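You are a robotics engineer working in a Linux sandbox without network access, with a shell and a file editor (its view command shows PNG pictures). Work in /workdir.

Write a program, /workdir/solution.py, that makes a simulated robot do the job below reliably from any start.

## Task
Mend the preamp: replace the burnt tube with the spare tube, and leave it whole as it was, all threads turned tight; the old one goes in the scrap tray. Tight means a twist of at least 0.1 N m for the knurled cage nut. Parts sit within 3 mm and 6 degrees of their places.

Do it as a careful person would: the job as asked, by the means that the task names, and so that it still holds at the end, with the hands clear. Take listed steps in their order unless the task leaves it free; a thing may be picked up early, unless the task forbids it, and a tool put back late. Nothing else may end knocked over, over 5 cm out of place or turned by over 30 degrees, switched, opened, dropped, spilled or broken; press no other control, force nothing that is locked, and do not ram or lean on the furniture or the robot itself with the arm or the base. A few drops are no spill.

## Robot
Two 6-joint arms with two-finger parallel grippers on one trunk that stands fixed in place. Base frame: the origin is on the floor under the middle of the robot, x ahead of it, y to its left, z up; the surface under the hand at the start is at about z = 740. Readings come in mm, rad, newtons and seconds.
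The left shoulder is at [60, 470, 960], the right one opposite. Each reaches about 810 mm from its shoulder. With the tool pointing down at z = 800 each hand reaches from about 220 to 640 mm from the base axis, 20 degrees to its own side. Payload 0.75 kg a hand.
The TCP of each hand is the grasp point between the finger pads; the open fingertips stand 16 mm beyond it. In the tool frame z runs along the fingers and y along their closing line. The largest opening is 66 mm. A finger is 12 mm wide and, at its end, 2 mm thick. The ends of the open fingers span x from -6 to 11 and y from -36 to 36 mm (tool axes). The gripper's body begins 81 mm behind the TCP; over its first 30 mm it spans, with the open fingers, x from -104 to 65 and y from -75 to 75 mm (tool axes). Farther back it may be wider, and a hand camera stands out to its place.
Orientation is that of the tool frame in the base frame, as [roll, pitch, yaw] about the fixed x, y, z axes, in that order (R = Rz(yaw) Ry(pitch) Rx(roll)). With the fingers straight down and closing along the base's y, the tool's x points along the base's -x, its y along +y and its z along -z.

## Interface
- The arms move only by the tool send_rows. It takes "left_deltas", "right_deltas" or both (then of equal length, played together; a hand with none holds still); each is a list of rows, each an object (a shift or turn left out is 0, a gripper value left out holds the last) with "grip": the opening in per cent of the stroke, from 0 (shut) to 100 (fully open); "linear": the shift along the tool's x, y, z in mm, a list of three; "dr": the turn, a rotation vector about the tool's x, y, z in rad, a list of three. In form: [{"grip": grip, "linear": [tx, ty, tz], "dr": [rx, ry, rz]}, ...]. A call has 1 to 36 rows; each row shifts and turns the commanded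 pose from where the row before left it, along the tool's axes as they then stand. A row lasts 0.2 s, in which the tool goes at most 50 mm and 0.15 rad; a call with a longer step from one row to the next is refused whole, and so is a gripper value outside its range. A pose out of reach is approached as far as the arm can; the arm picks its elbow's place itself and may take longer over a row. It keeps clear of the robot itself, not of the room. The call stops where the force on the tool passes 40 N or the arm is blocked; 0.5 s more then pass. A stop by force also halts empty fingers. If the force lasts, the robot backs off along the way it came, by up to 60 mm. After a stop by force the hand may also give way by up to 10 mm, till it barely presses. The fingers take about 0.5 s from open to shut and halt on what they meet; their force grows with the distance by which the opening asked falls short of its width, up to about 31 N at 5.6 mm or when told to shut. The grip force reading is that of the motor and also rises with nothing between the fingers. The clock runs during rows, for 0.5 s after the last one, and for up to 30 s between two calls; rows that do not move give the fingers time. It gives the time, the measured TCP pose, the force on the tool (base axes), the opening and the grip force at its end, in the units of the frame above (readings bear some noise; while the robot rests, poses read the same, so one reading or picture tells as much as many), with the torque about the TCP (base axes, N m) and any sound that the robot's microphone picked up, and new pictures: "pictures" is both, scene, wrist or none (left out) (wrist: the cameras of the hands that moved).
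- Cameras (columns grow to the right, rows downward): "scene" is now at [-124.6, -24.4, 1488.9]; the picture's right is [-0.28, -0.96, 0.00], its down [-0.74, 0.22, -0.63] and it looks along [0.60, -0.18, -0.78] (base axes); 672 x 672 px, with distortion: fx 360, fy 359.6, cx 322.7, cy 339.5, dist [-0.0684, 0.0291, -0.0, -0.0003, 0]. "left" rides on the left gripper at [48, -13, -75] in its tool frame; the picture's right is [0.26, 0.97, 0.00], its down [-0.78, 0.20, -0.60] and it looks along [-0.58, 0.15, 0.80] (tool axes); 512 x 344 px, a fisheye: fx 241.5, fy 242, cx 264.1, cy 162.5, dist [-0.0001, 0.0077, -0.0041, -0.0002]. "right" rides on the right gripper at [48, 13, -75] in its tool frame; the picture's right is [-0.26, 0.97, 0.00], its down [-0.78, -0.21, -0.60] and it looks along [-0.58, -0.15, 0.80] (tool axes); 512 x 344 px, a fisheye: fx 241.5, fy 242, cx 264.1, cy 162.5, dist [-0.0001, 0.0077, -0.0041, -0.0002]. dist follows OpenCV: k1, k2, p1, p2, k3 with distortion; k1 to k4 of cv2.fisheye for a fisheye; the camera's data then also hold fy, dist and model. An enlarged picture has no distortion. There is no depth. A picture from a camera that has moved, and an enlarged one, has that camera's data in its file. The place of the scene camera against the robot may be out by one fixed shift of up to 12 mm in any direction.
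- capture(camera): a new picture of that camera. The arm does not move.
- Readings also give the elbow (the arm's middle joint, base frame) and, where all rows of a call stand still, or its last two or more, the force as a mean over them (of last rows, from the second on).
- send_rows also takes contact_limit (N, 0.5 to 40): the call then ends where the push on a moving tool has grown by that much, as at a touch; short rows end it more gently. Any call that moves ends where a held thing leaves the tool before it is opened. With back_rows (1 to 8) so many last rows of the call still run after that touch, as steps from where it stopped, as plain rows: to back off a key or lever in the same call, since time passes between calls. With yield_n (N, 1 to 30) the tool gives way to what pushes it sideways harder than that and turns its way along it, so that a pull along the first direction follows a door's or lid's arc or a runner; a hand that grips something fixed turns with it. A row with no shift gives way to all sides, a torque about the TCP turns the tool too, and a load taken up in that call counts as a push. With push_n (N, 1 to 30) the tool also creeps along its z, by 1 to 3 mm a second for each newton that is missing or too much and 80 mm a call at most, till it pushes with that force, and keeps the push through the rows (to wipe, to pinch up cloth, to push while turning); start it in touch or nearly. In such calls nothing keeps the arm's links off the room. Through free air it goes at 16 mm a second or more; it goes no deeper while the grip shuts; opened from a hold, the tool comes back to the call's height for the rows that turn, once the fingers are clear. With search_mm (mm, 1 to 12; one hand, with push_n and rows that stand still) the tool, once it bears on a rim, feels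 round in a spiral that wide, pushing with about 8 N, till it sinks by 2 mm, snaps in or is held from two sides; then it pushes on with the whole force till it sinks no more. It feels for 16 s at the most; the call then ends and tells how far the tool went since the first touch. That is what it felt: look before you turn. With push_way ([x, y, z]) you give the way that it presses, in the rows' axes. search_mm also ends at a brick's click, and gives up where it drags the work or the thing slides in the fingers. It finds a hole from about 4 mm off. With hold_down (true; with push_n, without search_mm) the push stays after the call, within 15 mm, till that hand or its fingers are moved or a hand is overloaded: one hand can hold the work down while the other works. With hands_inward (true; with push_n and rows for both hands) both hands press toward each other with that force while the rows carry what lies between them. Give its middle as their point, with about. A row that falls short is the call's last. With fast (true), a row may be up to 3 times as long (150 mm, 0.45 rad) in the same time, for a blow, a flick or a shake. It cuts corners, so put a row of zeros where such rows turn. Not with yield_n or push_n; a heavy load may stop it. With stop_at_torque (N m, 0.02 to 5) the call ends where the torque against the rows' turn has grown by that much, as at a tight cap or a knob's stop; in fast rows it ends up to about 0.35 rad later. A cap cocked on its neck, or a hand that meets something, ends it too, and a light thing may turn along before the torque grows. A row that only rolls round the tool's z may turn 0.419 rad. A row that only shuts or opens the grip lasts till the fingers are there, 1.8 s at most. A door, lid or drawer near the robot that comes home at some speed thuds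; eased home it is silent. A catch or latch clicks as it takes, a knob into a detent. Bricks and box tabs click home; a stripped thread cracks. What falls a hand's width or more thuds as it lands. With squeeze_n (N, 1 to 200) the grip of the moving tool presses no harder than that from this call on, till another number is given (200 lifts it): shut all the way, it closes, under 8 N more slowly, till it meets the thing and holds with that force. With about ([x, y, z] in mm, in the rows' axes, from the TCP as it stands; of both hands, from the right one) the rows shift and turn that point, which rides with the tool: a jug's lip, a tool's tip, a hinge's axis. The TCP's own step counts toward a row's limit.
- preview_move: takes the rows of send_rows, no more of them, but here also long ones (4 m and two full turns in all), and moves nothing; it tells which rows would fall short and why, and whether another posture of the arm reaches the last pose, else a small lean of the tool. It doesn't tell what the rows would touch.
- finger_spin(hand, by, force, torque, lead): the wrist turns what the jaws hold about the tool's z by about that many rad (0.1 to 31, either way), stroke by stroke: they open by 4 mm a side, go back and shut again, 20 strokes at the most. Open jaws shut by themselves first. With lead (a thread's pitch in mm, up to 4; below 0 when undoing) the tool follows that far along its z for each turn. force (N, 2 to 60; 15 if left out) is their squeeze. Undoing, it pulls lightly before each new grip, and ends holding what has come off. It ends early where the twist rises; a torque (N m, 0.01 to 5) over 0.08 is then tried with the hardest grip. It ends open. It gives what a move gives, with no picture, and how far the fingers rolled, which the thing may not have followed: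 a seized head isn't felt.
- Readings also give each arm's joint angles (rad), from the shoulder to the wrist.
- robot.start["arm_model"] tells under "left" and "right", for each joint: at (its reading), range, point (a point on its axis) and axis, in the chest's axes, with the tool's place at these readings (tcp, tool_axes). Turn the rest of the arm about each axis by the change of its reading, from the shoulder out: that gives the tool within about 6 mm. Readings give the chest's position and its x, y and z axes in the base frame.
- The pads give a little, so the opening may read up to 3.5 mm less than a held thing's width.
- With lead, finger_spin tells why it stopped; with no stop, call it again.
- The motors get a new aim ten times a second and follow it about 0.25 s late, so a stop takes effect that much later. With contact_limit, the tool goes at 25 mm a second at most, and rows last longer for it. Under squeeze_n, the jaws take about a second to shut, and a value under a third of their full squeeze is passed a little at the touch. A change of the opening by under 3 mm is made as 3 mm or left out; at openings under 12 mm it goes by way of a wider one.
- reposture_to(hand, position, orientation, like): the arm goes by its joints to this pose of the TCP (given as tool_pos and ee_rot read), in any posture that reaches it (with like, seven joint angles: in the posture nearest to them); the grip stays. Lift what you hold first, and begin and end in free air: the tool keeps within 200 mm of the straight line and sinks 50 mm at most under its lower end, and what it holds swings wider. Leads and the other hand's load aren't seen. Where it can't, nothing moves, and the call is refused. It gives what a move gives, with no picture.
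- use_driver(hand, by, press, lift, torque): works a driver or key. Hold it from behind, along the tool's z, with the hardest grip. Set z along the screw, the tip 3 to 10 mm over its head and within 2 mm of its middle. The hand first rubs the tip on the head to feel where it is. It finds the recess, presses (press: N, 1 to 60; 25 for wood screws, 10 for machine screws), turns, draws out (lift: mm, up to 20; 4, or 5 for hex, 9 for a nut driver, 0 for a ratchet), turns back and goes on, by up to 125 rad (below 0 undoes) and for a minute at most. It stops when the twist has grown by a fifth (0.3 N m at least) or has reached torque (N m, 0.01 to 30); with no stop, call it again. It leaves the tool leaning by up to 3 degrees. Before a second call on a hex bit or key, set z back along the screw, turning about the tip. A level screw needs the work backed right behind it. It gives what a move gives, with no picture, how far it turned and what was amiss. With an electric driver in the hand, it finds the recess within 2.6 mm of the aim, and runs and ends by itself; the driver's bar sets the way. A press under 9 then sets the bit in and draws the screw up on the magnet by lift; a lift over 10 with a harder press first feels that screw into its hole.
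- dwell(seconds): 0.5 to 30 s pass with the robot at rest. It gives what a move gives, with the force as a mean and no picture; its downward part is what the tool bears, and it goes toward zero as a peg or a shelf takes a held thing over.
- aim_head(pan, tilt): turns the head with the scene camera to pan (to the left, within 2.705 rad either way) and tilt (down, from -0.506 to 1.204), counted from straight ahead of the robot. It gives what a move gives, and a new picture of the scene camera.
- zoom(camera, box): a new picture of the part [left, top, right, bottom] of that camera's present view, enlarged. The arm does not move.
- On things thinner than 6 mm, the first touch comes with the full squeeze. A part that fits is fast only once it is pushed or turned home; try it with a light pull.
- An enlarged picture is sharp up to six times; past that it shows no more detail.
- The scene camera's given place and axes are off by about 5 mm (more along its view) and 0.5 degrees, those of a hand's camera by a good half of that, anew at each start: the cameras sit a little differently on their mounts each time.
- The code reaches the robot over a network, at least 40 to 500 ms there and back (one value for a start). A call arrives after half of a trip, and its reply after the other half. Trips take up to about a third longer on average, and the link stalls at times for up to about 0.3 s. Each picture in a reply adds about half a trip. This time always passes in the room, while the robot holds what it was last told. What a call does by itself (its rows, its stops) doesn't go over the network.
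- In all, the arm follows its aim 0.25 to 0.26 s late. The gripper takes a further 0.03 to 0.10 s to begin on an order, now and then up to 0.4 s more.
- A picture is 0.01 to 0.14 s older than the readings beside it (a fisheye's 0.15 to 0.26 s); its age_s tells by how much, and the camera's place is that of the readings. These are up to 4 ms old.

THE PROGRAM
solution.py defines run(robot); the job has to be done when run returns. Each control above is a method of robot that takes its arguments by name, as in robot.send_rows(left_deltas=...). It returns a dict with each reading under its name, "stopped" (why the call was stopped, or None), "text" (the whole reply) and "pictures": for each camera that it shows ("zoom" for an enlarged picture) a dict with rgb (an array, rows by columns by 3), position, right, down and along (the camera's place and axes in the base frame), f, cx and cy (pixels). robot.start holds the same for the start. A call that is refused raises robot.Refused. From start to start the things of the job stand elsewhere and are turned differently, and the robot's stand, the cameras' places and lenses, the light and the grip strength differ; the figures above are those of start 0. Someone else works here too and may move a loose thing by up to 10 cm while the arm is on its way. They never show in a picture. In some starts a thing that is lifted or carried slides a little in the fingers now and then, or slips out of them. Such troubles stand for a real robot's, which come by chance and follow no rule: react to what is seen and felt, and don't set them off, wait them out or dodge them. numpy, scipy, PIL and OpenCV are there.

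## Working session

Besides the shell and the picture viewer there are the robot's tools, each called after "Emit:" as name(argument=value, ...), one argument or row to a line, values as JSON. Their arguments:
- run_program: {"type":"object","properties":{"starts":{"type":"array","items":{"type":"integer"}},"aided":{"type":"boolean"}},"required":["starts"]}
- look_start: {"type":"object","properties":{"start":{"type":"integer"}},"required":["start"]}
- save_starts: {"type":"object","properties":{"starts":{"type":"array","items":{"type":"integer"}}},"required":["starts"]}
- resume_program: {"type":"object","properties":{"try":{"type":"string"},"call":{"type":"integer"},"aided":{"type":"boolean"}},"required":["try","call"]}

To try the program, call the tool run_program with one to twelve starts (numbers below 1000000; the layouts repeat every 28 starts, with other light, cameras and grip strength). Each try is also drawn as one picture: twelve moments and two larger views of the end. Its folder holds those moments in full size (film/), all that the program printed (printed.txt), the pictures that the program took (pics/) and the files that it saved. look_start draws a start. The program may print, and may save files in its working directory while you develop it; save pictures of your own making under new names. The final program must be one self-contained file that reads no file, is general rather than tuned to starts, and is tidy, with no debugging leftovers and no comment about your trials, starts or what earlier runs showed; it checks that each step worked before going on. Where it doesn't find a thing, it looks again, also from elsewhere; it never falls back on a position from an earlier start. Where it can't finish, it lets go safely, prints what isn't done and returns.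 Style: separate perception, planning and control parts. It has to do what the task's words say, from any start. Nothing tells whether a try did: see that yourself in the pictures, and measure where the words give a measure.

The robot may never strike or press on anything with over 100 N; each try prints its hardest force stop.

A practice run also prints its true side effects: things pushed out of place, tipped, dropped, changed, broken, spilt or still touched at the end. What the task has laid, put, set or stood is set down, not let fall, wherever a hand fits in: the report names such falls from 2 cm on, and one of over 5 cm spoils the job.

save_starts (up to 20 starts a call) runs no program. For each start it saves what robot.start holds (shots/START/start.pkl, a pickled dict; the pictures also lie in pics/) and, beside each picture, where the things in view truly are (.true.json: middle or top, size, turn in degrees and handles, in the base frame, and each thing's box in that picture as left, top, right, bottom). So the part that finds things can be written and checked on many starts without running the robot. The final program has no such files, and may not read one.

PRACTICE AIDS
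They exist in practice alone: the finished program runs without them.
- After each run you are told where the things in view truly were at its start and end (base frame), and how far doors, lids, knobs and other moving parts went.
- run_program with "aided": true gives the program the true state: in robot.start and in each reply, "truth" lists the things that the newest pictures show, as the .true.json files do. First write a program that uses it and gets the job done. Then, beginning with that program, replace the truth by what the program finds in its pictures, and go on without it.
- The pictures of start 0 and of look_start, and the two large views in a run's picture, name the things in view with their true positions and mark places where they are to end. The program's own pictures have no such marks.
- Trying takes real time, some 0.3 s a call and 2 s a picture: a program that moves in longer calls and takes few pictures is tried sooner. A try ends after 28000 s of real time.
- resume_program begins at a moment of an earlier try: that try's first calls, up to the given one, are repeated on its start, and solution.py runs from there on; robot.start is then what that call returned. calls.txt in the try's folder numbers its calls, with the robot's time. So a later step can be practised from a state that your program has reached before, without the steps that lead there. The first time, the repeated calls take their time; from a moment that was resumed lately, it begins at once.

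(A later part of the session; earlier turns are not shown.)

```bash
cd /workdir && cat src/bb_parts.py src/bc_find.py
```

```text
# ======================================================================
# Perception: models of the things
# ======================================================================

WOOD, BLACK, TEAL, GREY = tone(225, 180, 125), tone(40, 37, 40), tone(50, 75, 85), tone(88, 82, 76)
RED, GOLD, SILVER, CREAM = tone(140, 58, 40), tone(190, 145, 40), tone(190, 180, 175), tone(140, 115, 85)
IVORY, BROWN, SCARLET, PAPER = tone(170, 155, 130), tone(160, 112, 68), tone(185, 48, 42), tone(200, 185, 165)

TABLE = 740.0
POST_Y, SOCKET_YS, PITCH, THREAD = 88.0, (-47.0, 0.0, 47.0), 1.0, 6.0
DECK, POST_TOP, TUBE_FOOT, BAR_FOOT, CAGE_FOOT, NUT_FOOT = 50.3, 143.0, 52.0, 123.0, 51.0, 135.0
NUT_HEIGHT, BAR_HEIGHT, CAGE_TOP, HANDLE_TOP, TUBE_HEIGHT, TRAY_FLOOR = 12.0, 9.0, 84.0, 100.5, 77.0, 4.0


def finger_solids(opening, colour=UNKNOWN, margin=0.0):
    """Both fingers in the tool frame, grown by margin."""
    solids = []
    for side in (-1, 1):
        wedge = np.array([(-1.1, 0, 15), (8.4, 0, 15), (-1.1, 2.4, 15), (8.4, 2.4, 15),
                          (-20.8, 5.4, -40), (19, 5.4, -40), (-20.8, 27.5, -40), (19, 27.5, -40)])
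        wedge += margin * np.array([(x, y, z) for z in (1, 0) for y in (-1, 1) for x in (-1, 1)])
        root = np.array([(x, y, z) for y in (5, 29) for x, z in
                         ((17, -32), (25, -33), (30, -39), (30, -48), (22, -80), (-28, -80), (-28, -52), (-21, -38))],
                        float)
        for corners in (wedge, root):
            corners[:, 1] = side * (corners[:, 1] + opening / 2)
        solids += [Hull(wedge, colour, () if margin else ((0, 1), (0, 4), (3, 7))), Hull(root)]
    return solids


def patch(xs, ys, z, spacing=4.0):
    return lattice(xs, ys, z, spacing)


def border(xs, ys, z, spacing=4.0):
    return np.vstack([patch(x, ys, z, spacing) for x in xs] + [patch(xs, y, z, spacing) for y in ys])


def circle(radius, z, x=0.0, y=0.0):
    around = angles(12)
    return np.c_[x + radius * np.cos(around), y + radius * np.sin(around), z + 0 * around]


class Thing:
    """A thing with its model and its place in the frame of what bears it: the preamp, a hand, or the table.

    solids are what the cameras see and bulk is what the hands keep clear of. rest is its frame against
    the spot where it lies on the table. marks are level sets of points over that spot, each with the
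    shade it shows. A turn by period about the upright leaves it looking the same. berth is the room that
    is kept round it, and opening how wide the fingers come to it. A part of the preamp has a seat there:
    it is clear of the rest rise mm above it, begins to fit entry mm above it with its point at the height
    lead, rests perch mm above it when let go too soon, and goes home under the presses (N).
    """

    solids, bulk, marks, rest, period = [], [], [], np.eye(4), 2 * np.pi
    weight, berth, width, opening, squeeze = 0.0, 50.0, 0.0, 0.0, 30
    rise, entry, lead, perch, presses = 45.0, 0.0, 0.0, 0.0, ()

    def __init__(self, name, place=None, bearer=None):
        self.name, self.place, self.bearer = name, place, bearer
        self.seat, self.seated = None if bearer is None else place.copy(), bearer is not None
        self.doubt, self.last = 5.0, None
        corners = np.vstack([solid.bounds for solid in self.bulk])
        self.extent = Box(*zip(corners.min(0), corners.max(0)), UNKNOWN)

    @property
    def known(self):
        return self.place is not None and (not isinstance(self.bearer, Thing) or self.bearer.known)

    @property
    def frame(self):
        return self.place if self.bearer is None else self.bearer.frame @ self.place

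    @property
    def body(self):
        return self.solids, self.frame

    @property
    def corners(self):
        return carry(self.frame, lattice(*zip(self.extent.low, self.extent.high), 1000))

    @property
    def middle(self):
        return self.corners.mean(0)

    @property
    def spot(self):
        return self.frame @ inv(self.rest)

    def put(self, frame):
        self.place = frame if self.bearer is None else inv(self.bearer.frame) @ frame

    def hand_to(self, bearer):
        frame = self.frame
        self.bearer = bearer
        self.put(frame)

    def lay(self, spot, level=TABLE):
        self.bearer, self.place = None, flat((*spot[:2, 3], level), yaw_of(spot)) @ self.rest

    def lose(self):
        self.last = self.frame
        self.bearer, self.place, self.seated = None, None, False


class Preamp(Thing):
    """Without its loose parts; the origin lies on the table under the middle socket, x points to its back."""

    bulk = [Box((-39, 116), (-110, 110), (1, DECK), TEAL, 1.5),
            Box((60.9, 107.7), (7.2, 82.7), (40, 95.8), BLACK, 4),
            *(Cylinder(86, y, 12, (40, 90.3), SILVER, 2) for y in (-35.3, -75.2)),
            *(Cylinder(0, y, 4.8, (40, BAR_FOOT - 2), SHINY, weight=0.6) for y in (-POST_Y, POST_Y)),
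            *(Cylinder(0, y, 2.9, (BAR_FOOT - 2, POST_TOP - 2), SHINY, weight=0.6) for y in (-POST_Y, POST_Y))]
    solids = [*bulk, Box((-39.4, -39), (-109, 109), (2, DECK - 1), CREAM, weight=0),
              *(Cylinder(0, y, 17, (40, 62.3), IVORY) for y in SOCKET_YS)]
    marks = [("pale", np.vstack([circle(6, 90, 86, y) for y in (-35.3, -75.2)])),
             ("dark", patch((70, 102), (14, 76), 95)),
             ("teal", patch(-34, (-104, 104), DECK)),
             ("not dark", np.vstack([patch((-39, 0), y, 0) for y in (-124, 124)]))]
    closed_marks = [*marks, ("pale", patch((-2, 2), (-18, 18), CAGE_FOOT + HANDLE_TOP)),
                    ("dark", border((-22, 22), (-102, 102), NUT_FOOT))]


class Cage(Thing):
    ends = sorted([side * slot + edge for side in (-1, 1) for slot in (40, 54, 68) for edge in (-3.7, 3.7)] + [-106, 106])
    sheet = (CAGE_TOP - 1.5, CAGE_TOP)
    handle = Box((-6.5, 6.5), (-23, 23), (CAGE_TOP - 2, HANDLE_TOP), SILVER, 2)
    solids = [handle]
    for first in range(0, len(ends), 2):
        solids.append(Box((-17, 17), ends[first:first + 2], sheet, BLACK))
    for side in (-1, 1):
        solids += [Box((side * 17, side * 28), (-106, 106), sheet, BLACK),
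                   Box((-28, 28), (side * 103, side * 106), (0, sheet[0]), BLACK),
                   Box((side * 24, side * 27), (-103, 103), (2, sheet[0] - 1), UNKNOWN, weight=0)]
    bulk = [handle, Box((-28, 28), (-106, 106), (0, CAGE_TOP), BLACK)]
    marks = [("pale", patch((-2, 2), (-18, 18), HANDLE_TOP)), ("dark", border((-22, 22), (-100, 100), CAGE_TOP)),
             ("not dark", border((-42, 42), (-122, 122), CAGE_TOP))]
    period, weight, width, opening = np.pi, 2.8, 13.5, 30.0
    rise, entry, lead, presses = 105.0, 10.0, CAGE_TOP, (4, 6)


class Bar(Thing):
    bulk = [Box((-12.2, 12.2), (-98, 98), (0, BAR_HEIGHT), RED)]
    solids = [*bulk, *(Cylinder(0, y, radius, (BAR_HEIGHT - 0.1, BAR_HEIGHT + 0.05), BLACK, weight=0.6)
                       for y, radius in ((-POST_Y, 3.4), (POST_Y, 3.4), *((y, 5.0) for y in SOCKET_YS)))]
    marks = [("red", border((-8, 8), (-93, 93), BAR_HEIGHT)), ("not red", border((-24, 24), (-110, 110), BAR_HEIGHT))]
    period, weight, width, opening = np.pi, 0.5, 23.0, 38.0
    entry, presses = 20.0, (2, 4)


class Nut(Thing):
    bulk = [Cylinder(0, 0, 9.7, (0, NUT_HEIGHT), GOLD, 0.7)]
    solids = [*bulk, Cylinder(0, 0, 2.7, (NUT_HEIGHT - 0.1, NUT_HEIGHT + 0.05), tone(95, 50, 15))]
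    marks = [("gold", circle(6, NUT_HEIGHT)), ("not gold", circle(20, NUT_HEIGHT / 2))]
    period, weight, width, opening, squeeze = 0.0, 0.3, 18.2, 29.0, 200
    perch = THREAD


class Tube(Thing):
    """The origin lies between the ends of the pins, z points to the tip."""

    solids = [Cylinder(0, 0, 7.5, (0, 11.5), UNKNOWN, weight=0), Cylinder(0, 0, 14.5, (11.5, 27), BLACK, 1),
              Cylinder(0, 0, 7.3, (31, 54), GREY, weight=0.7), Dome(58, 13.2, SHINY)]
    bulk = [Cylinder(0, 0, 9, (0, 12), BLACK), Cylinder(0, 0, 14, (12, 63), BLACK),
            Cylinder(0, 0, 9, (63, 70), BLACK), Cylinder(0, 0, 2.5, (70, TUBE_HEIGHT), BLACK)]
    rest = pose((-38.5, 0, 15.3), rot(Y * 92.5 * DEG))
    marks = [("dark", patch((-24, -14), (-11, 11), 14, 2.5)), ("dim", patch((-6, 14), (-4, 4), 14, 2.5)),
             ("not dark", np.vstack([patch((-2, 14), y, 14) for y in (-14, 14)])),
             ("wood", border((-50, 48), (-26, 26), 8))]
    weight, berth, width, opening, squeeze = 0.4, 110.0, 25.0, 36.0, 26
    entry, perch, presses = 11.0, 3.0, (4, 8, 11, 14)


class Tray(Thing):
    bulk = [Box((-65, 65), (-45, 45), (0, TRAY_FLOOR), SCARLET),
            *(Box((side * 62, side * 65), (-45, 45), (0, 26), SCARLET) for side in (-1, 1)),
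            *(Box((-65, 65), (side * 42, side * 45), (0, 26), SCARLET) for side in (-1, 1))]
    solids = [Hull([(x * (65 - taper), y * (45 - taper), z) for z, taper in ((0, 3), (26, 0))
                    for x, y in ((1, 1), (-1, 1), (-1, -1), (1, -1))], SCARLET,
                   [(first + side, first + (side + 1) % 4) for first in (0, 4) for side in range(4)])]
    marks = [("red", border((-60, 60), (-40, 40), 26)), ("red", patch((-40, 40), (-24, 24), 26, 8)),
             ("not red", border((-72, 72), (-52, 52), 26))]
    period, berth = np.pi, 70.0


class Stand(Thing):
    bulk = [Box((-30, 30), (-30, 30), (0, 18), BROWN)]
    solids = [*bulk, Cylinder(0, 0, 10.5, (17.9, 18.05), tone(95, 62, 35))]
    marks = [("brown", border((-24, 24), (-24, 24), 18)), ("dim", circle(5, 18)),
             ("not brown", border((-42, 42), (-42, 42), 12)), ("wood", border((-46, 46), (-46, 46), 6))]
    period = np.pi / 2


class Leaflet(Thing):
    """The folded card behind the preamp; the origin is the middle of its front foot."""

    bulk = [Hull([(x, y, z) for y in (-210, 210) for x, z in ((0, 0), (193, 0), (125, 265), (135, 265))], PAPER)]
    solids = bulk
    marks = [("paper", patch(8, (-200, 200), 12)), ("not paper", patch(-14, (-200, 200), 0)),
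             *(("paper", np.vstack([patch(z / 2, y, z) for y in (-203, 203)])) for z in (60, 140)),
             *(("not paper", np.vstack([patch(z / 2, y, z) for y in (-225, 225)])) for z in (30, 90))]


class Trunk(Thing):
    """The robot's own plate with the feet of its arms."""

    bulk = [Box((-300, 175), (-620, 620), (793, 834), UNKNOWN, weight=0),
            *(Cylinder(60, y, 105, (834, 925), UNKNOWN, weight=0) for y in (-470, 470))]
    solids = bulk


# ======================================================================
# Perception: finding things by their colours
# ======================================================================

BENCH = (120.0, 860.0), (-480.0, 820.0)


def level_grid(area, level, cell):
    xs, ys = (np.arange(low, high + cell, cell) for low, high in area)
    return np.stack(np.meshgrid(xs, ys, [level], indexing="ij"), -1)[:, :, 0]


class Shades:
    """How much each pixel looks like each kind of surface (0 to 1), judged against the table's colour."""

    def __init__(self, view, covers=(), table=None):
        self.view = view
        self.pixels = np.stack(np.meshgrid(np.arange(0, view.width, 4), np.arange(0, view.height, 4)), -1) + 1.5
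        self.rays = view.rays(self.pixels.reshape(-1, 2))
        ground = view.on_level(self.pixels, TABLE)
        bench = self.cover(covers) & (self.rays[:, 2].reshape(ground.shape[:2]) < -0.2)
        for axis, (low, high) in enumerate(BENCH):
            bench &= (ground[..., axis] > low) & (ground[..., axis] < high)
        colours = 255 * view.tones ** 2 + 2
        self.table = self._table_colour(view.sample(self.pixels, colours)[bench]) if table is None else table
        red, light, blue = (colours / self.table).transpose(2, 0, 1)
        green, blue = light / red, blue / light
        cool = green * blue
        self.maps = {
            "dark": ramp(light, 0.55, 0.36) * ramp(cool, 0.85, 1.1),
            "dim": ramp(light, 0.72, 0.5),
            "red": ramp(green, 0.8, 0.66),
            "gold": ramp(blue / green, 0.88, 0.72) * ramp(green, 0.6, 0.7) * ramp(light, 0.15, 0.3),
            "teal": ramp(green, 1.1, 1.35),
            "pale": ramp(cool, 1.1, 1.3) * ramp(light, 0.4, 0.7),
            "paper": ramp(cool, 1.12, 1.3) * ramp(green, 1.0, 1.1),
            "brown": ramp(green, 0.98, 0.9) * ramp(green, 0.7, 0.8) * ramp(light, 0.95, 0.8),
            "wood": (ramp(light, 0.3, 0.45) * ramp(green, 0.76, 0.84) * ramp(green, 1.28, 1.2)
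                     * ramp(blue, 0.72, 0.82) * ramp(blue, 1.4, 1.28))}

    def cover(self, bodies):
        """Leaves out of account what these bodies hide."""
        seen = np.isinf(cast(self.view.eye, self.rays, bodies)[0]).reshape(self.pixels.shape[:2])
        seen &= self.view.shows(self.pixels, 1)
        self.seen = cv2.resize(seen.astype(np.float32), (self.view.width, self.view.height))
        return seen

    def share_seen(self, marks, spot):
        pixels = self.view.project(carry(spot, np.vstack([points for _, points in marks])))[None]
        return float((self.view.sample(pixels, self.seen) * self.view.shows(pixels, 1)).mean())

    @staticmethod
    def _table_colour(colours):
        red, green, blue = colours.T
        woody = colours[(green > 0.62 * red) & (green < 0.93 * red) & (blue > 0.35 * red) & (blue < 0.74 * red) & (red > 60)]
        if len(woody) < 30:
            woody = colours if len(colours) else (255 * WOOD[None] ** 2).astype(np.float32)
        return np.median(woody[woody[:, 0] >= np.median(woody[:, 0])], axis=0)

    def at(self, shade, points, unseen=0.5):
        """The shade where the points show; a shade's name may begin with 'not'."""
        pixels = self.view.project(points)
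        value = self.view.sample(pixels, self.maps[shade.removeprefix("not ")])
        seen = self.view.sample(pixels, self.seen) * self.view.shows(pixels, 1)
        return seen * (1 - value if shade.startswith("not ") else value) + (1 - seen) * unseen

    def score(self, marks, spot):
        """How well the marks fit at one spot (0 to 1)."""
        shares = [self.at(shade, carry(spot, points)[None], 0.6).mean() for shade, points in marks]
        return float(np.prod(shares)) ** (1 / len(marks))

    def matches(self, marks, area, yaws, level=TABLE, cell=3.0, count=3):
        """The spots in the area where the marks fit best, each with its score (0 to 1)."""
        pad = int(max(np.linalg.norm(points[:, :2], axis=1).max() for _, points in marks) / cell) + 2
        wide = [(low - pad * cell, high + pad * cell) for low, high in area]
        plans = [self.at(shade, level_grid(wide, level + points[0, 2], cell), 0.4).astype(np.float32)
                 for shade, points in marks]
        scores = np.ones((len(yaws), plans[0].shape[0] - 2 * pad, plans[0].shape[1] - 2 * pad), np.float32)
        for score, yaw in zip(scores, yaws):
            for plan, (_, points) in zip(plans, marks):
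                kernel = np.zeros((2 * pad + 1, 2 * pad + 1), np.float32)
                cells = np.round(points @ rot(Z * yaw).T / cell).astype(int) + pad
                np.add.at(kernel, (cells[:, 0], cells[:, 1]), 1 / len(points))
                score *= np.maximum(cv2.matchTemplate(plan, kernel, cv2.TM_CCORR), 0)
        found, near = [], int(30 / cell)
        for _ in range(count):
            turn, row, column = np.unravel_index(scores.argmax(), scores.shape)
            spot = flat((area[0][0] + row * cell, area[1][0] + column * cell, level), yaws[turn])
            found.append((float(scores.max()) ** (1 / len(marks)), spot))
            alike = np.abs(wrap(np.array(yaws) - yaws[turn])) < np.pi / 2
            scores[alike, max(row - near, 0):row + near, max(column - near, 0):column + near] = 0
        return found


def square(spot, half):
    return [(middle - half, middle + half) for middle in spot[:2, 3]]


def yaws_of(thing, step=9 * DEG):
    return np.arange(0, thing.period + 1e-6 - step / 2, step) if thing.period else [0.0]


def lay_by_picture(thing, spots, shades, others):
    """Lays a thing near that one of the spots where the picture bears it out best; tells how well edges and marks do."""
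    found = []
    for spot in spots:
        thing.lay(spot)
        start = search_level(shades.view, [thing.body], others, thing.middle, 15, 0.27 if thing.period else 0)
        fit = fit_edges(shades.view, [thing.body], others, thing.middle, (8, 8, 2, 0.02, 0.02, 0.15), (6, 4, 3), start=start)
        spot = fit.motion @ thing.spot
        found.append((fit.support * fit.holds(0), shades.score(thing.marks, spot), spot))
    support, score, spot = max(found, key=lambda each: each[0] * each[1] ** 2)
    thing.lay(spot)
    return support, score


class FreeTable:
    """How far each point of the table is from its rim and from anything that is not bare wood."""

    CELL = 4.0

    def __init__(self):
        self.grid = level_grid(BENCH, TABLE, self.CELL)
        self.top, self.bare, self.room = np.zeros((3, *self.grid.shape[:2]), np.float32)

    def cells(self, points):
        cells = np.round((points[..., :2] - [BENCH[0][0], BENCH[1][0]]) / self.CELL).astype(np.int32)
        return np.clip(cells, 0, np.array(self.room.shape, np.int32) - 1)

    def span(self, cells):
        return cv2.fillConvexPoly(np.zeros(self.room.shape, np.uint8), cv2.convexHull(cells[:, ::-1].astype(np.int32)), 1)

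    def find_top(self, shades, footing):
        """The table's top spans the largest even patch of wood, the points that things stand on, and the patches between."""
        light = cv2.GaussianBlur(np.log(shades.view.sample(shades.view.project(self.grid)) + 0.05), (0, 0), 1)
        step = np.linalg.norm(np.gradient(light, axis=(0, 1)), axis=(0, 3))
        even = ((shades.at("wood", self.grid, unseen=0) > 0.5) & (step < 0.03)).astype(np.uint8)
        count, labels = cv2.connectedComponents(cv2.erode(even, np.ones((3, 3))), connectivity=4)
        if count < 2:
            raise Setback("the table does not show")
        largest = 1 + np.bincount(labels.ravel())[1:].argmax()
        sure = np.vstack([np.argwhere(labels == largest), self.cells(footing)])
        within = np.flatnonzero(np.bincount(labels[(self.span(sure) > 0) & (labels > 0)]) > 20)
        self.top = self.span(np.vstack([sure, np.argwhere(np.isin(labels, within))]))

    def update(self, shades, footing):
        if not self.top.any():
            self.find_top(shades, footing)
        self.bare = shades.at("wood", self.grid, unseen=self.bare) * self.top
        bare = cv2.morphologyEx((self.bare > 0.5).astype(np.uint8), cv2.MORPH_CLOSE, np.ones((2, 2), np.uint8))
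        bare[[0, -1], :], bare[:, [0, -1]] = 0, 0
        self.room = cv2.distanceTransform(bare, cv2.DIST_L2, 5) * self.CELL

    def distance(self, points):
        cells = self.cells(points)
        return self.room[cells[..., 0], cells[..., 1]]


def mottle(view, tube):
    """How uneven a tube's dome looks: a sound one mirrors the room, a burnt one is an even milky white."""
    sight = unit(carry(tube.frame, 63 * Z) - view.eye)
    side = unit(np.cross(sight, X))
    disc = patch((-8, 8), (-8, 8), 0, 0.8)
    disc = disc[np.linalg.norm(disc, axis=1) < 8]
    points = carry(tube.frame, 66 * Z) + disc[:, :1] * side + disc[:, 1:2] * np.cross(sight, side)
    light = view.sample(view.project(points)[None]).mean(-1) ** 2
    return float(np.subtract(*np.percentile(light, [80, 20])) / (np.median(light) + 0.02))
```

```bash
cd /workdir && cat src/c_kin.py src/cc_plan.py
```

```text
# ======================================================================
# Planning: arm kinematics
# ======================================================================

JOINTS = [0, 1, 3, 4, 5, 6]
HAND_LENGTH = 200.0
USUAL_POSTURE = np.array([0, 0.6, 1.3, 0, 1.2, 0])
ELBOW_LEAST, ELBOW_EASY = 0.70, 0.76


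class Kinematics:
    """The six moving joints of one arm, in the base frame."""

    def __init__(self, model, chest):
        self.zero = np.array(model["at"])[JOINTS]
        self.limits = np.array(model["range"])[JOINTS]
        self.points = carry(chest, np.array(model["point"])[JOINTS])
        self.axes = unit(np.array(model["axis"])[JOINTS]) @ chest[:3, :3].T
        axes = Rotation.from_matrix(np.array(model["tool_axes"], float).T).as_matrix()
        self.tool = chest @ pose(model["tcp"], axes)
        _, points, axes = self.chain(np.zeros(6))
        upper = points[2] - points[1]
        self.shoulder, self.mirror = points[1], np.where(np.abs(axes[:, 2]) > 0.5, np.sign(axes[:, 2]), 1)
        self.upper, self.crook, self.fore = norm(upper), np.arctan2(upper[0], upper[2]), norm(points[4] - points[2])

    def chain(self, joints):
        """The tool's pose, and each joint's point and axis."""
        turns = Rotation.from_rotvec(self.axes * (joints - self.zero)[:, None]).as_matrix()
        frame, points, axes = np.eye(4), [], []
        for turn, point, axis in zip(turns, self.points, self.axes):
            points.append(carry(frame, point))
            axes.append(frame[:3, :3] @ axis)
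            frame = frame @ pose(point - turn @ point, turn)
        return frame @ self.tool, np.array(points), np.array(axes)

    def forward(self, joints):
        return self.chain(joints)[0]

    def jacobian(self, joints):
        tool, points, axes = self.chain(joints)
        return np.vstack([np.cross(axes, tool[:3, 3] - points).T, axes.T])

    def postures(self, frames):
        """The joints for many tool poses at once, elbow up; a pose out of reach gets a straight elbow."""
        wrist = frames[:, :3, 3] - HAND_LENGTH * frames[:, :3, 2] - self.shoulder
        heading = np.arctan2(wrist[:, 1], wrist[:, 0])
        cosine = ((wrist ** 2).sum(1) - self.upper ** 2 - self.fore ** 2) / (2 * self.upper * self.fore)
        bend = np.arccos(np.clip(cosine, -1, 1))
        slant = np.arctan2(np.hypot(wrist[:, 0], wrist[:, 1]), wrist[:, 2])
        slant -= np.arctan2(self.fore * np.sin(bend), self.upper + self.fore * np.cos(bend))
        forearm = Rotation.from_euler("ZY", np.c_[heading, slant + bend]).as_matrix()
        hand = forearm.transpose(0, 2, 1) @ frames[:, :3, :3]
        return self.mirror * np.c_[heading, slant - self.crook, bend + self.crook,
                                   np.arctan2(hand[:, 1, 2], hand[:, 0, 2]), np.arccos(np.clip(hand[:, 2, 2], -1, 1)),
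                                   np.arctan2(hand[:, 2, 1], -hand[:, 2, 0])]

    def skeletons(self, postures):
        """The elbows, wrists and tool poses of many postures at once."""
        heading, slant, bend, *hand = (self.mirror * postures).T
        upper = Rotation.from_euler("ZY", np.c_[heading, slant + self.crook])
        forearm = Rotation.from_euler("ZY", np.c_[heading, slant + bend])
        elbows = self.shoulder + upper.apply(self.upper * Z)
        wrists = elbows + forearm.apply(self.fore * Z)
        frames = np.tile(np.eye(4), (len(postures), 1, 1))
        frames[:, :3, :3] = (forearm * Rotation.from_euler("ZYZ", np.transpose(hand))).as_matrix()
        frames[:, :3, 3] = wrists + HAND_LENGTH * frames[:, :3, 2]
        return elbows, wrists, frames

    def inverse(self, goal, guess):
        """The joints for a tool pose near the guess, or None where there are none."""
        joints = np.array(guess, float)
        scale = np.array([1, 1, 1, 200, 200, 200.0])
        for _ in range(60):
            tool, points, axes = self.chain(joints)
            miss = twist_between(tool, goal) * scale
            if norm(miss) < 0.005:
                return joints
            slope = np.vstack([np.cross(axes, tool[:3, 3] - points).T, axes.T]) * scale[:, None]
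            step = np.linalg.solve(slope.T @ slope + 4 * np.eye(6), slope.T @ miss)
            joints = joints + step * min(1.0, 0.4 / (np.abs(step).max() + 1e-9))
            joints[2] = max(joints[2], 0.03)
        return None


class ArmModel:
    """Where the tool truly is at given motor angles: a Kalman filter on the arm's errors.

    The state holds joint offsets, sag under gravity, a shift of the arm's foot, a misfit of
    the tool on the wrist, and a local rest that fades as the arm moves.
    """

    OFFSETS, SAG, FOOT, WRIST, LOCAL = slice(0, 6), slice(6, 9), slice(9, 12), slice(12, 18), slice(18, 24)
    LOCAL_SPREAD = np.array([0.8, 0.8, 0.9, 0.004, 0.004, 0.003])

    def __init__(self, kinematics):
        self.kinematics = kinematics
        self.state = np.zeros(24)
        self.state[self.SAG] = 0.002, 0.002, 0.01
        spread = np.r_[0.018, 0.015, 0.02, 0.04, 0.035, 0.04, 0.001, 0.002, 0.01, 10, 10, 2,
                       0.5, 0.5, 0.5, 0.005, 0.005, 0.005, self.LOCAL_SPREAD]
        self.covariance = np.diag(spread ** 2)

    def _bend(self, joints, state):
        tool, points, axes = self.kinematics.chain(joints)
        weights = ((points[1] + points[2]) / 2, 8.0), ((points[2] + points[4]) / 2, 8.0), (carry(tool, -120 * Z), 9.0)
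        bend = state[self.OFFSETS].copy()
        for link, joint in enumerate((1, 2, 4)):
            moment = sum((middle - points[joint]) * weight for middle, weight in weights[link:]) / 1000
            bend[joint] += state[self.SAG][link] * (axes[joint][1] * moment[0] - axes[joint][0] * moment[1])
        return bend

    def tool(self, joints, state=None):
        state = self.state if state is None else state
        frame = self.kinematics.forward(joints + self._bend(joints, state)) @ twist_pose(state[self.WRIST], 0 * Z)
        return shifted(twist_pose(state[self.LOCAL], frame[:3, 3]) @ frame, state[self.FOOT])

    def joints_for(self, goal):
        frame = shifted(goal, -self.state[self.FOOT])
        frame = twist_pose(-self.state[self.LOCAL], frame[:3, 3]) @ frame @ twist_pose(-self.state[self.WRIST], 0 * Z)
        joints = self.kinematics.inverse(frame, self.kinematics.postures(frame[None])[0])
        return None if joints is None else joints - self._bend(joints - self.state[self.OFFSETS], self.state)

    def postures(self, frames):
        """Rough motor angles for many tool poses."""
        postures = self.kinematics.postures(shifted(frames, -self.state[self.FOOT])) - self._bend(USUAL_POSTURE, self.state)
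        postures[:, 5] = wrap(postures[:, 5])
        return postures

    def skeletons(self, postures):
        elbows, wrists, frames = self.kinematics.skeletons(postures + self._bend(USUAL_POSTURE, self.state))
        foot = self.state[self.FOOT]
        return elbows + foot, wrists + foot, shifted(frames, foot)

    def span(self, elbow):
        """Where the shoulder is, and how far the wrist is from it at this reading of the elbow."""
        points = self.kinematics.chain(np.array([0, 0, elbow + self.state[2], 0, 0, 0]))[1]
        return points[1] + self.state[self.FOOT] + self.state[self.LOCAL][:3], norm(points[4] - points[1])

    def moved(self, distance):
        keep = np.exp(-distance / 120.0)
        self.state[self.LOCAL] *= keep
        self.covariance[self.LOCAL, :] *= keep
        self.covariance[:, self.LOCAL] *= keep
        self.covariance[self.LOCAL, self.LOCAL] += np.diag(self.LOCAL_SPREAD ** 2) * (1 - keep ** 2)

    def doubt(self, joints, pivot):
        """How the state moves the hand about pivot, and the covariance of that motion."""
        back = inv(self.tool(joints))
        columns = []
        for nudge in np.eye(24) * 1e-5:
            motion = self.tool(joints, self.state + nudge) @ back
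            columns.append(np.r_[carry(motion, pivot) - pivot, rotvec(motion[:3, :3])] / 1e-5)
        slope = np.array(columns).T
        return slope, slope @ self.covariance @ slope.T

    def learn(self, slope, doubt, twist, covariance):
        gain = self.covariance @ slope.T @ np.linalg.inv(doubt)
        self.state += gain @ twist
        self.covariance -= gain @ (doubt - covariance) @ gain.T



# ======================================================================
# Planning: clearance, grasps, places and routes
# ======================================================================

PAD = np.array([2.5, 0, 8.0])


def balls(points, radius):
    return np.c_[points, np.full(len(points), radius)]


HAND_BALLS = np.vstack([
    balls(lattice((-20, 12), (-68, 68), (-84, -96), 14), 13),
    balls(lattice((28, 56), (-17, 17), (-80, -85), 14), 13),
    balls(lattice((-94, -74), (-17, 17), -102, 14), 14),
    balls(lattice((-110, -40), (-17, 17), (-118, -132), 18), 15),
    balls(lattice(0, 0, (-135, -200), 22), 48)])


def finger_balls(opening):
    """Points on both fingers, for the clearance test."""
    sections = [(15, -1.1, 8.4, 2.4), (7, -4, 10, 6), (-2, -7, 11.7, 10), (-12, -11, 13.6, 14.7), (-24, -15, 16, 20),
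                (-38, -21, 29, 28), (-50, -28, 29, 29), (-68, -28, 22, 29)]
    points = [lattice((low, high), side * (opening / 2 + np.array([0, outer])), z, 12)
              for side in (-1, 1) for z, low, high, outer in sections]
    return balls(np.vstack(points), 1.5)


def thing_balls(thing):
    """Points on a thing's bulk, in its own frame."""
    found = []
    for solid in thing.bulk:
        if isinstance(solid, Box):
            points = lattice(*zip(solid.low, solid.high), 16)
            found.append(balls(points[solid.distance(points) > -0.1], 0))
        else:
            radius = min(solid.radius, np.ptp(solid.zs) / 2)
            found += [balls(circle(solid.radius - radius, z, *solid.middle), radius)
                      for z in np.linspace(solid.zs[0] + radius, solid.zs[1] - radius, 3)]
    return np.unique(np.vstack(found).round(2), axis=0)


def moved_balls(frame, spheres):
    return np.c_[carry(frame, spheres[:, :3]), spheres[:, 3]]


def clearances(arm, postures, spheres, obstacles):
    """The least gap between the obstacles and the arm with these spheres on its tool, for each posture."""
    elbows, wrists, frames = arm.model.skeletons(postures)
    parts = np.linspace(0.1, 1, 7)[None, :, None]
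    points = np.concatenate([spheres[:, :3] @ frames[:, :3, :3].transpose(0, 2, 1) + frames[:, None, :3, 3],
                             wrists[:, None] + parts * (elbows - wrists)[:, None]], 1)
    radii = np.r_[spheres[:, 3], np.full(parts.size, 42.0)]
    gaps = points[..., 2] - radii - TABLE + 4
    for thing in obstacles:
        local = carry(inv(thing.frame), points)
        near = thing.extent.distance(local) - radii < 60
        if near.any():
            closest = np.min([solid.distance(local[near]) for solid in thing.bulk], axis=0)
            gaps[near] = np.minimum(gaps[near], closest - np.broadcast_to(radii, near.shape)[near])
    return gaps.min(1)


def crowding(arm, low, high, opening, obstacles):
    """How near the open hand comes to things between each pair of postures; infinite where it would touch."""
    postures = np.vstack([low, (low + high) / 2])
    tips, body = (clearances(arm, postures, spheres, obstacles).reshape(2, -1).min(0)
                  for spheres in (finger_balls(opening), HAND_BALLS))
    return np.where(np.minimum(tips, body) < 0, np.inf, 2 * ramp(tips, 5, 0) + 2 * ramp(body, 20, 0))


def strain(arm, postures):
    """How awkward each posture is; infinite where the arm cannot work in it."""
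    limits = arm.kinematics.limits
    room = np.minimum(postures - limits[:, 0], limits[:, 1] - postures)
    cost = 1.5 * ramp(postures[:, 2], 1.15, ELBOW_EASY) ** 2 + ramp(room, 0.5, 0.1).sum(1)
    cost += 0.25 * postures[:, 3] ** 2 + 0.02 * postures[:, 5] ** 2 + 2 * ramp(postures[:, 4], 0.7, 0.3) ** 2
    cost += 2 * ramp(postures[:, 2], 2.1, 2.7)
    usable = (postures[:, 2] > ELBOW_EASY) & (room.min(1) > 0.12) & (postures[:, 4] > 0.3) & (np.abs(postures[:, 3]) < 2.2)
    return np.where(usable, cost, np.inf)


class Options:
    """Poses that a thing could be taken from or put in, each with a cost; rise is the straight way over them."""

    def __init__(self, frames, costs=0.0, rise=45.0):
        self.frames = np.array(frames).reshape(-1, 4, 4)
        self.costs, self.rise = np.broadcast_to(costs, len(self.frames)), rise

    def strains(self, arm, grasp):
        """The arm's postures at the poses and over them with this grasp, and how awkward each pair is."""
        low, high = (arm.model.postures(shifted(self.frames @ grasp, Z * height)) for height in (1.5, self.rise))
        return low, high, np.where(np.abs(low - high).max(1) > 1.5, np.inf, np.maximum(strain(arm, low), strain(arm, high)))

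    def best(self, arm, grasp, opening, obstacles, limit=np.inf):
        """The least cost at which the arm serves one of the poses with this grasp, and that pose."""
        if not len(self.frames):
            return np.inf, None
        low, high, costs = self.strains(arm, grasp)
        costs = costs + self.costs
        order, best = np.argsort(costs), (limit, None)
        for first in range(0, min(len(order), 400), 16):
            batch = order[first:first + 16]
            batch = batch[costs[batch] < best[0]]
            if not len(batch):
                break
            totals = costs[batch] + crowding(arm, low[batch], high[batch], opening, obstacles)
            if totals.min() < best[0]:
                best = totals.min(), self.frames[batch[totals.argmin()]]
        return (np.inf, None) if best[1] is None else best


def pad_grasp(height, yaw, pitch, short=0.0):
    """A tool pose in a thing's frame with the pads on its upright axis."""
    return upright(Z * height, yaw, pitch) @ pose(-PAD - Z * short)


def grasps_of(thing):
    """Tool poses in the thing's frame, each with a cost."""
    if isinstance(thing, Nut):
        return [(upright(Z * 16, 0) @ pose(-0.5 * X), 0.0)]
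    if isinstance(thing, Tube):
        return [(pad_grasp(height, 0, pitch * DEG, short), (abs(pitch) / 70) ** 2 + short / 2)
                for pitch in range(-100, 101, 10) for height, short in ((53, 0), (46, 0), (46, 3))]
    height = CAGE_TOP + 9.5 if isinstance(thing, Cage) else 9.0
    return [(pad_grasp(height, yaw * DEG, pitch * DEG), ((pitch - 18) / 25) ** 2)
            for yaw in (-90, 90) for pitch in (-20, -10, 0, 10, 20, 30, 40)]


def spun(frame, turns):
    return [frame @ flat(0 * Z, turn) for turn in turns]


def likenesses(thing, frame, rise=45.0):
    """The poses in which the thing is just as it is at frame."""
    if isinstance(thing, Tube) and abs(frame[2, 2]) < 0.7:
        rolls = np.array([0, -9, 9, -18, 18, -27, 27]) * DEG
        return Options(spun(frame, np.r_[rolls, rolls + np.pi]), np.tile(np.abs(rolls) * 6, 2), rise)
    return Options([frame] if isinstance(thing, (Bar, Cage)) else spun(frame, angles(24)), 0.0, rise)


def tray_places(tray):
    """The tube in the tray, lying or with its tip still raised."""
    frames, costs = [], []
    for tilt in np.array([2, 12, 22, 32]) * DEG:
        lowest = max(9 * np.cos(tilt), 14.5 * np.cos(tilt) - 11.5 * np.sin(tilt))
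        lying = pose((-38.5, 0, TRAY_FLOOR + lowest), rot(Y * (np.pi / 2 - tilt)))
        for turn in np.array([0, -15, 15, -30, 30]) * DEG:
            for yaw in (turn, turn + np.pi):
                frames += spun(tray.frame @ flat(0 * Z, yaw) @ lying, (0, np.pi))
                costs += [8 * tilt ** 2 + 2 * turn ** 2] * 2
    return Options(frames, costs)


def parking_places(thing, free, others, near):
    """Spots on the bare table, the better the more room they leave round the other things."""
    spots = lattice((230, 620), (-400, 760), TABLE, 30)
    spots = spots[free.distance(spots) > 30]
    outline = moved_balls(thing.rest, thing_balls(thing))
    height = (outline[:, 2] + outline[:, 3]).max()
    outline = outline[ConvexHull(outline[:, :2], qhull_options="QJ").vertices]
    outline = np.vstack([outline + part * (np.roll(outline, 1, 0) - outline) for part in (0, 0.25, 0.5, 0.75)])
    frames, costs = [], []
    for yaw in angles(12):
        points = spots[:, None] + carry(flat(0 * Z, yaw), outline[:, :3] * [1, 1, 0]) + 8 * Z
        room = (free.distance(points) - outline[:, 3]).min(1)
        cost = 6 * ramp(room, 55, 15) ** 2 + np.linalg.norm(spots[:, :2] - near[:2], axis=1) / 400
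        for other in others:
            gap = (other.extent.distance(carry(inv(other.frame), points)) - outline[:, 3]).min(1)
            cost += 4 * ramp(gap, other.berth + 1.4 * height, 20) ** 2
            room = np.minimum(room, gap - 10)
        for spot, spot_cost in zip(spots[room > 15], cost[room > 15]):
            variants = spun(flat(spot, yaw) @ thing.rest, (0, np.pi) if isinstance(thing, Tube) else (0,))
            frames += variants
            costs += [spot_cost] * len(variants)
    return Options(frames, costs)


def mount_poses(hand, free, obstacles):
    """Tool poses at which the hand's camera sees its fingertips against bare table, the best first."""
    poses = np.array([upright(point, yaw, 25 * DEG) for point in lattice((260, 520), (-360, 560), TABLE + 130, 40)
                      for yaw in angles(8)])
    postures = hand.model.postures(poses)
    eyes = np.array([carry(frame, hand.mount[:3, 3]) for frame in poses])
    sights = poses[:, :3, 3] + 10 * poses[:, :3, 2] - eyes
    room = free.distance(eyes + sights * (TABLE - eyes[:, 2:]) / sights[:, 2:])
    costs = strain(hand, postures) + 6 * ramp(room, 130, 30) + np.abs(postures - hand.joints).sum(1) / 6
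    order = np.argsort(costs)[:60]
    gaps = clearances(hand, postures[order], np.vstack([HAND_BALLS, finger_balls(66)]), obstacles)
    return poses[order[(gaps > 55) & np.isfinite(costs[order])]]


def lookout(hands, point, obstacles):
    """The hand and the tool pose from which its camera best sees round a point of the table, or None."""
    best = (np.inf, None)
    turns = np.array([upright(0 * Z, yaw, pitch * DEG) for yaw in angles(8) for pitch in (-25, 0, 25)])
    for hand in hands:
        poses = shifted(turns, point) @ pose(-hand.mount[:3, 3] - 320 * unit((-0.25, 0, 1)))
        postures = hand.model.postures(poses)
        slant = 1 + poses[:, 2, :3] @ unit((-0.25, 0, 1))
        costs = strain(hand, postures) + 12 * slant + np.abs(postures - hand.joints).sum(1) / 12
        costs[clearances(hand, postures, np.vstack([HAND_BALLS, finger_balls(66)]), obstacles) < 35] = np.inf
        if costs.min() < best[0]:
            best = costs.min(), (hand, poses[costs.argmin()])
    return best[1]


class Carry:
    """One pick and place: the thing is taken as if turned by turn, with the tool at grasp in that frame."""

    def __init__(self, cost, hand, turn, grasp, goal):
        self.cost, self.hand, self.turn, self.grasp, self.goal = cost, hand, turn, grasp, goal


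def plan_carry(hands, thing, goals, obstacles):
    """The cheapest way to take the thing and put it at one of the goals, or None."""
    best, starts = None, likenesses(thing, thing.frame, thing.rise if thing.bearer else 45.0)
    for hand in hands:
        for grasp, cost in grasps_of(thing):
            limit = (best.cost if best else np.inf) - cost
            taking, start = starts.best(hand, grasp, thing.opening, obstacles, limit)
            if start is not None:
                putting, goal = goals.best(hand, grasp, thing.opening, obstacles, limit - taking)
                if goal is not None:
                    best = Carry(cost + taking + putting, hand, inv(thing.frame) @ start, grasp, goal)
    return best


def relay_places(hands, thing, places, goals, obstacles):
    """The places, each dearer by what it costs to carry the thing on from there to one of the goals."""
    onward = np.full(len(places.frames), np.inf)
    for hand, (grasp, cost) in itertools.product(hands, grasps_of(thing)):
        cost += goals.best(hand, grasp, thing.opening, obstacles)[0]
        if np.isfinite(cost):
            low, high, costs = places.strains(hand, grasp)
            costs += cost + 6 * ramp(-(places.frames @ grasp)[:, 2, 2], 0.75, 0.55)
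            chosen = np.argsort(places.costs + 2 * costs)[:60]
            chosen = chosen[costs[chosen] < onward[chosen]]
            if len(chosen):
                costs[chosen] += crowding(hand, low[chosen], high[chosen], thing.opening, obstacles)
                onward[chosen] = np.minimum(onward[chosen], costs[chosen])
    if isinstance(thing, Tube):
        onward = np.repeat(onward.reshape(-1, 2).min(1), 2)
    usable = np.isfinite(onward)
    return Options(places.frames[usable], (places.costs + 2 * onward)[usable])


def plan_route(arm, goal, obstacles, pace):
    """Postures that take the tool straight up, across in joint space, and straight down to goal."""
    spheres = np.vstack([HAND_BALLS, finger_balls(arm.opening)])
    if arm.held:
        spheres = np.vstack([spheres, moved_balls(arm.held.place, thing_balls(arm.held))])
    end = arm.solve(goal)
    if end is None:
        raise Setback(f"the {arm.side} hand cannot reach {goal[:3, 3].round()}")
    legs = []
    for posture in (arm.joints, end):
        frame, ladder = arm.model.tool(posture), {0: [posture]}
        for height in (45, 100, 170, 250):
            try:
                ladder[height] = [posture, *arm.line([shifted(frame, Z * height)], min(pace, 22), posture)]
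            except Setback:
                break
        legs.append(ladder)
    best = (-np.inf, None)
    for up, down in sorted(itertools.product(*legs), key=sum):
        across = arm.arc(legs[0][up][-1], legs[1][down][-1], pace)
        gap = clearances(arm, np.array([legs[0][up][-1], *across]), spheres, obstacles).min()
        if gap > best[0] + 2:
            best = gap, legs[0][up][1:] + across + legs[1][down][-2::-1]
        if gap > 22:
            break
    if best[0] < 2:
        raise Setback(f"the {arm.side} hand has no free way to {goal[:3, 3].round()}")
    return best[1]
```

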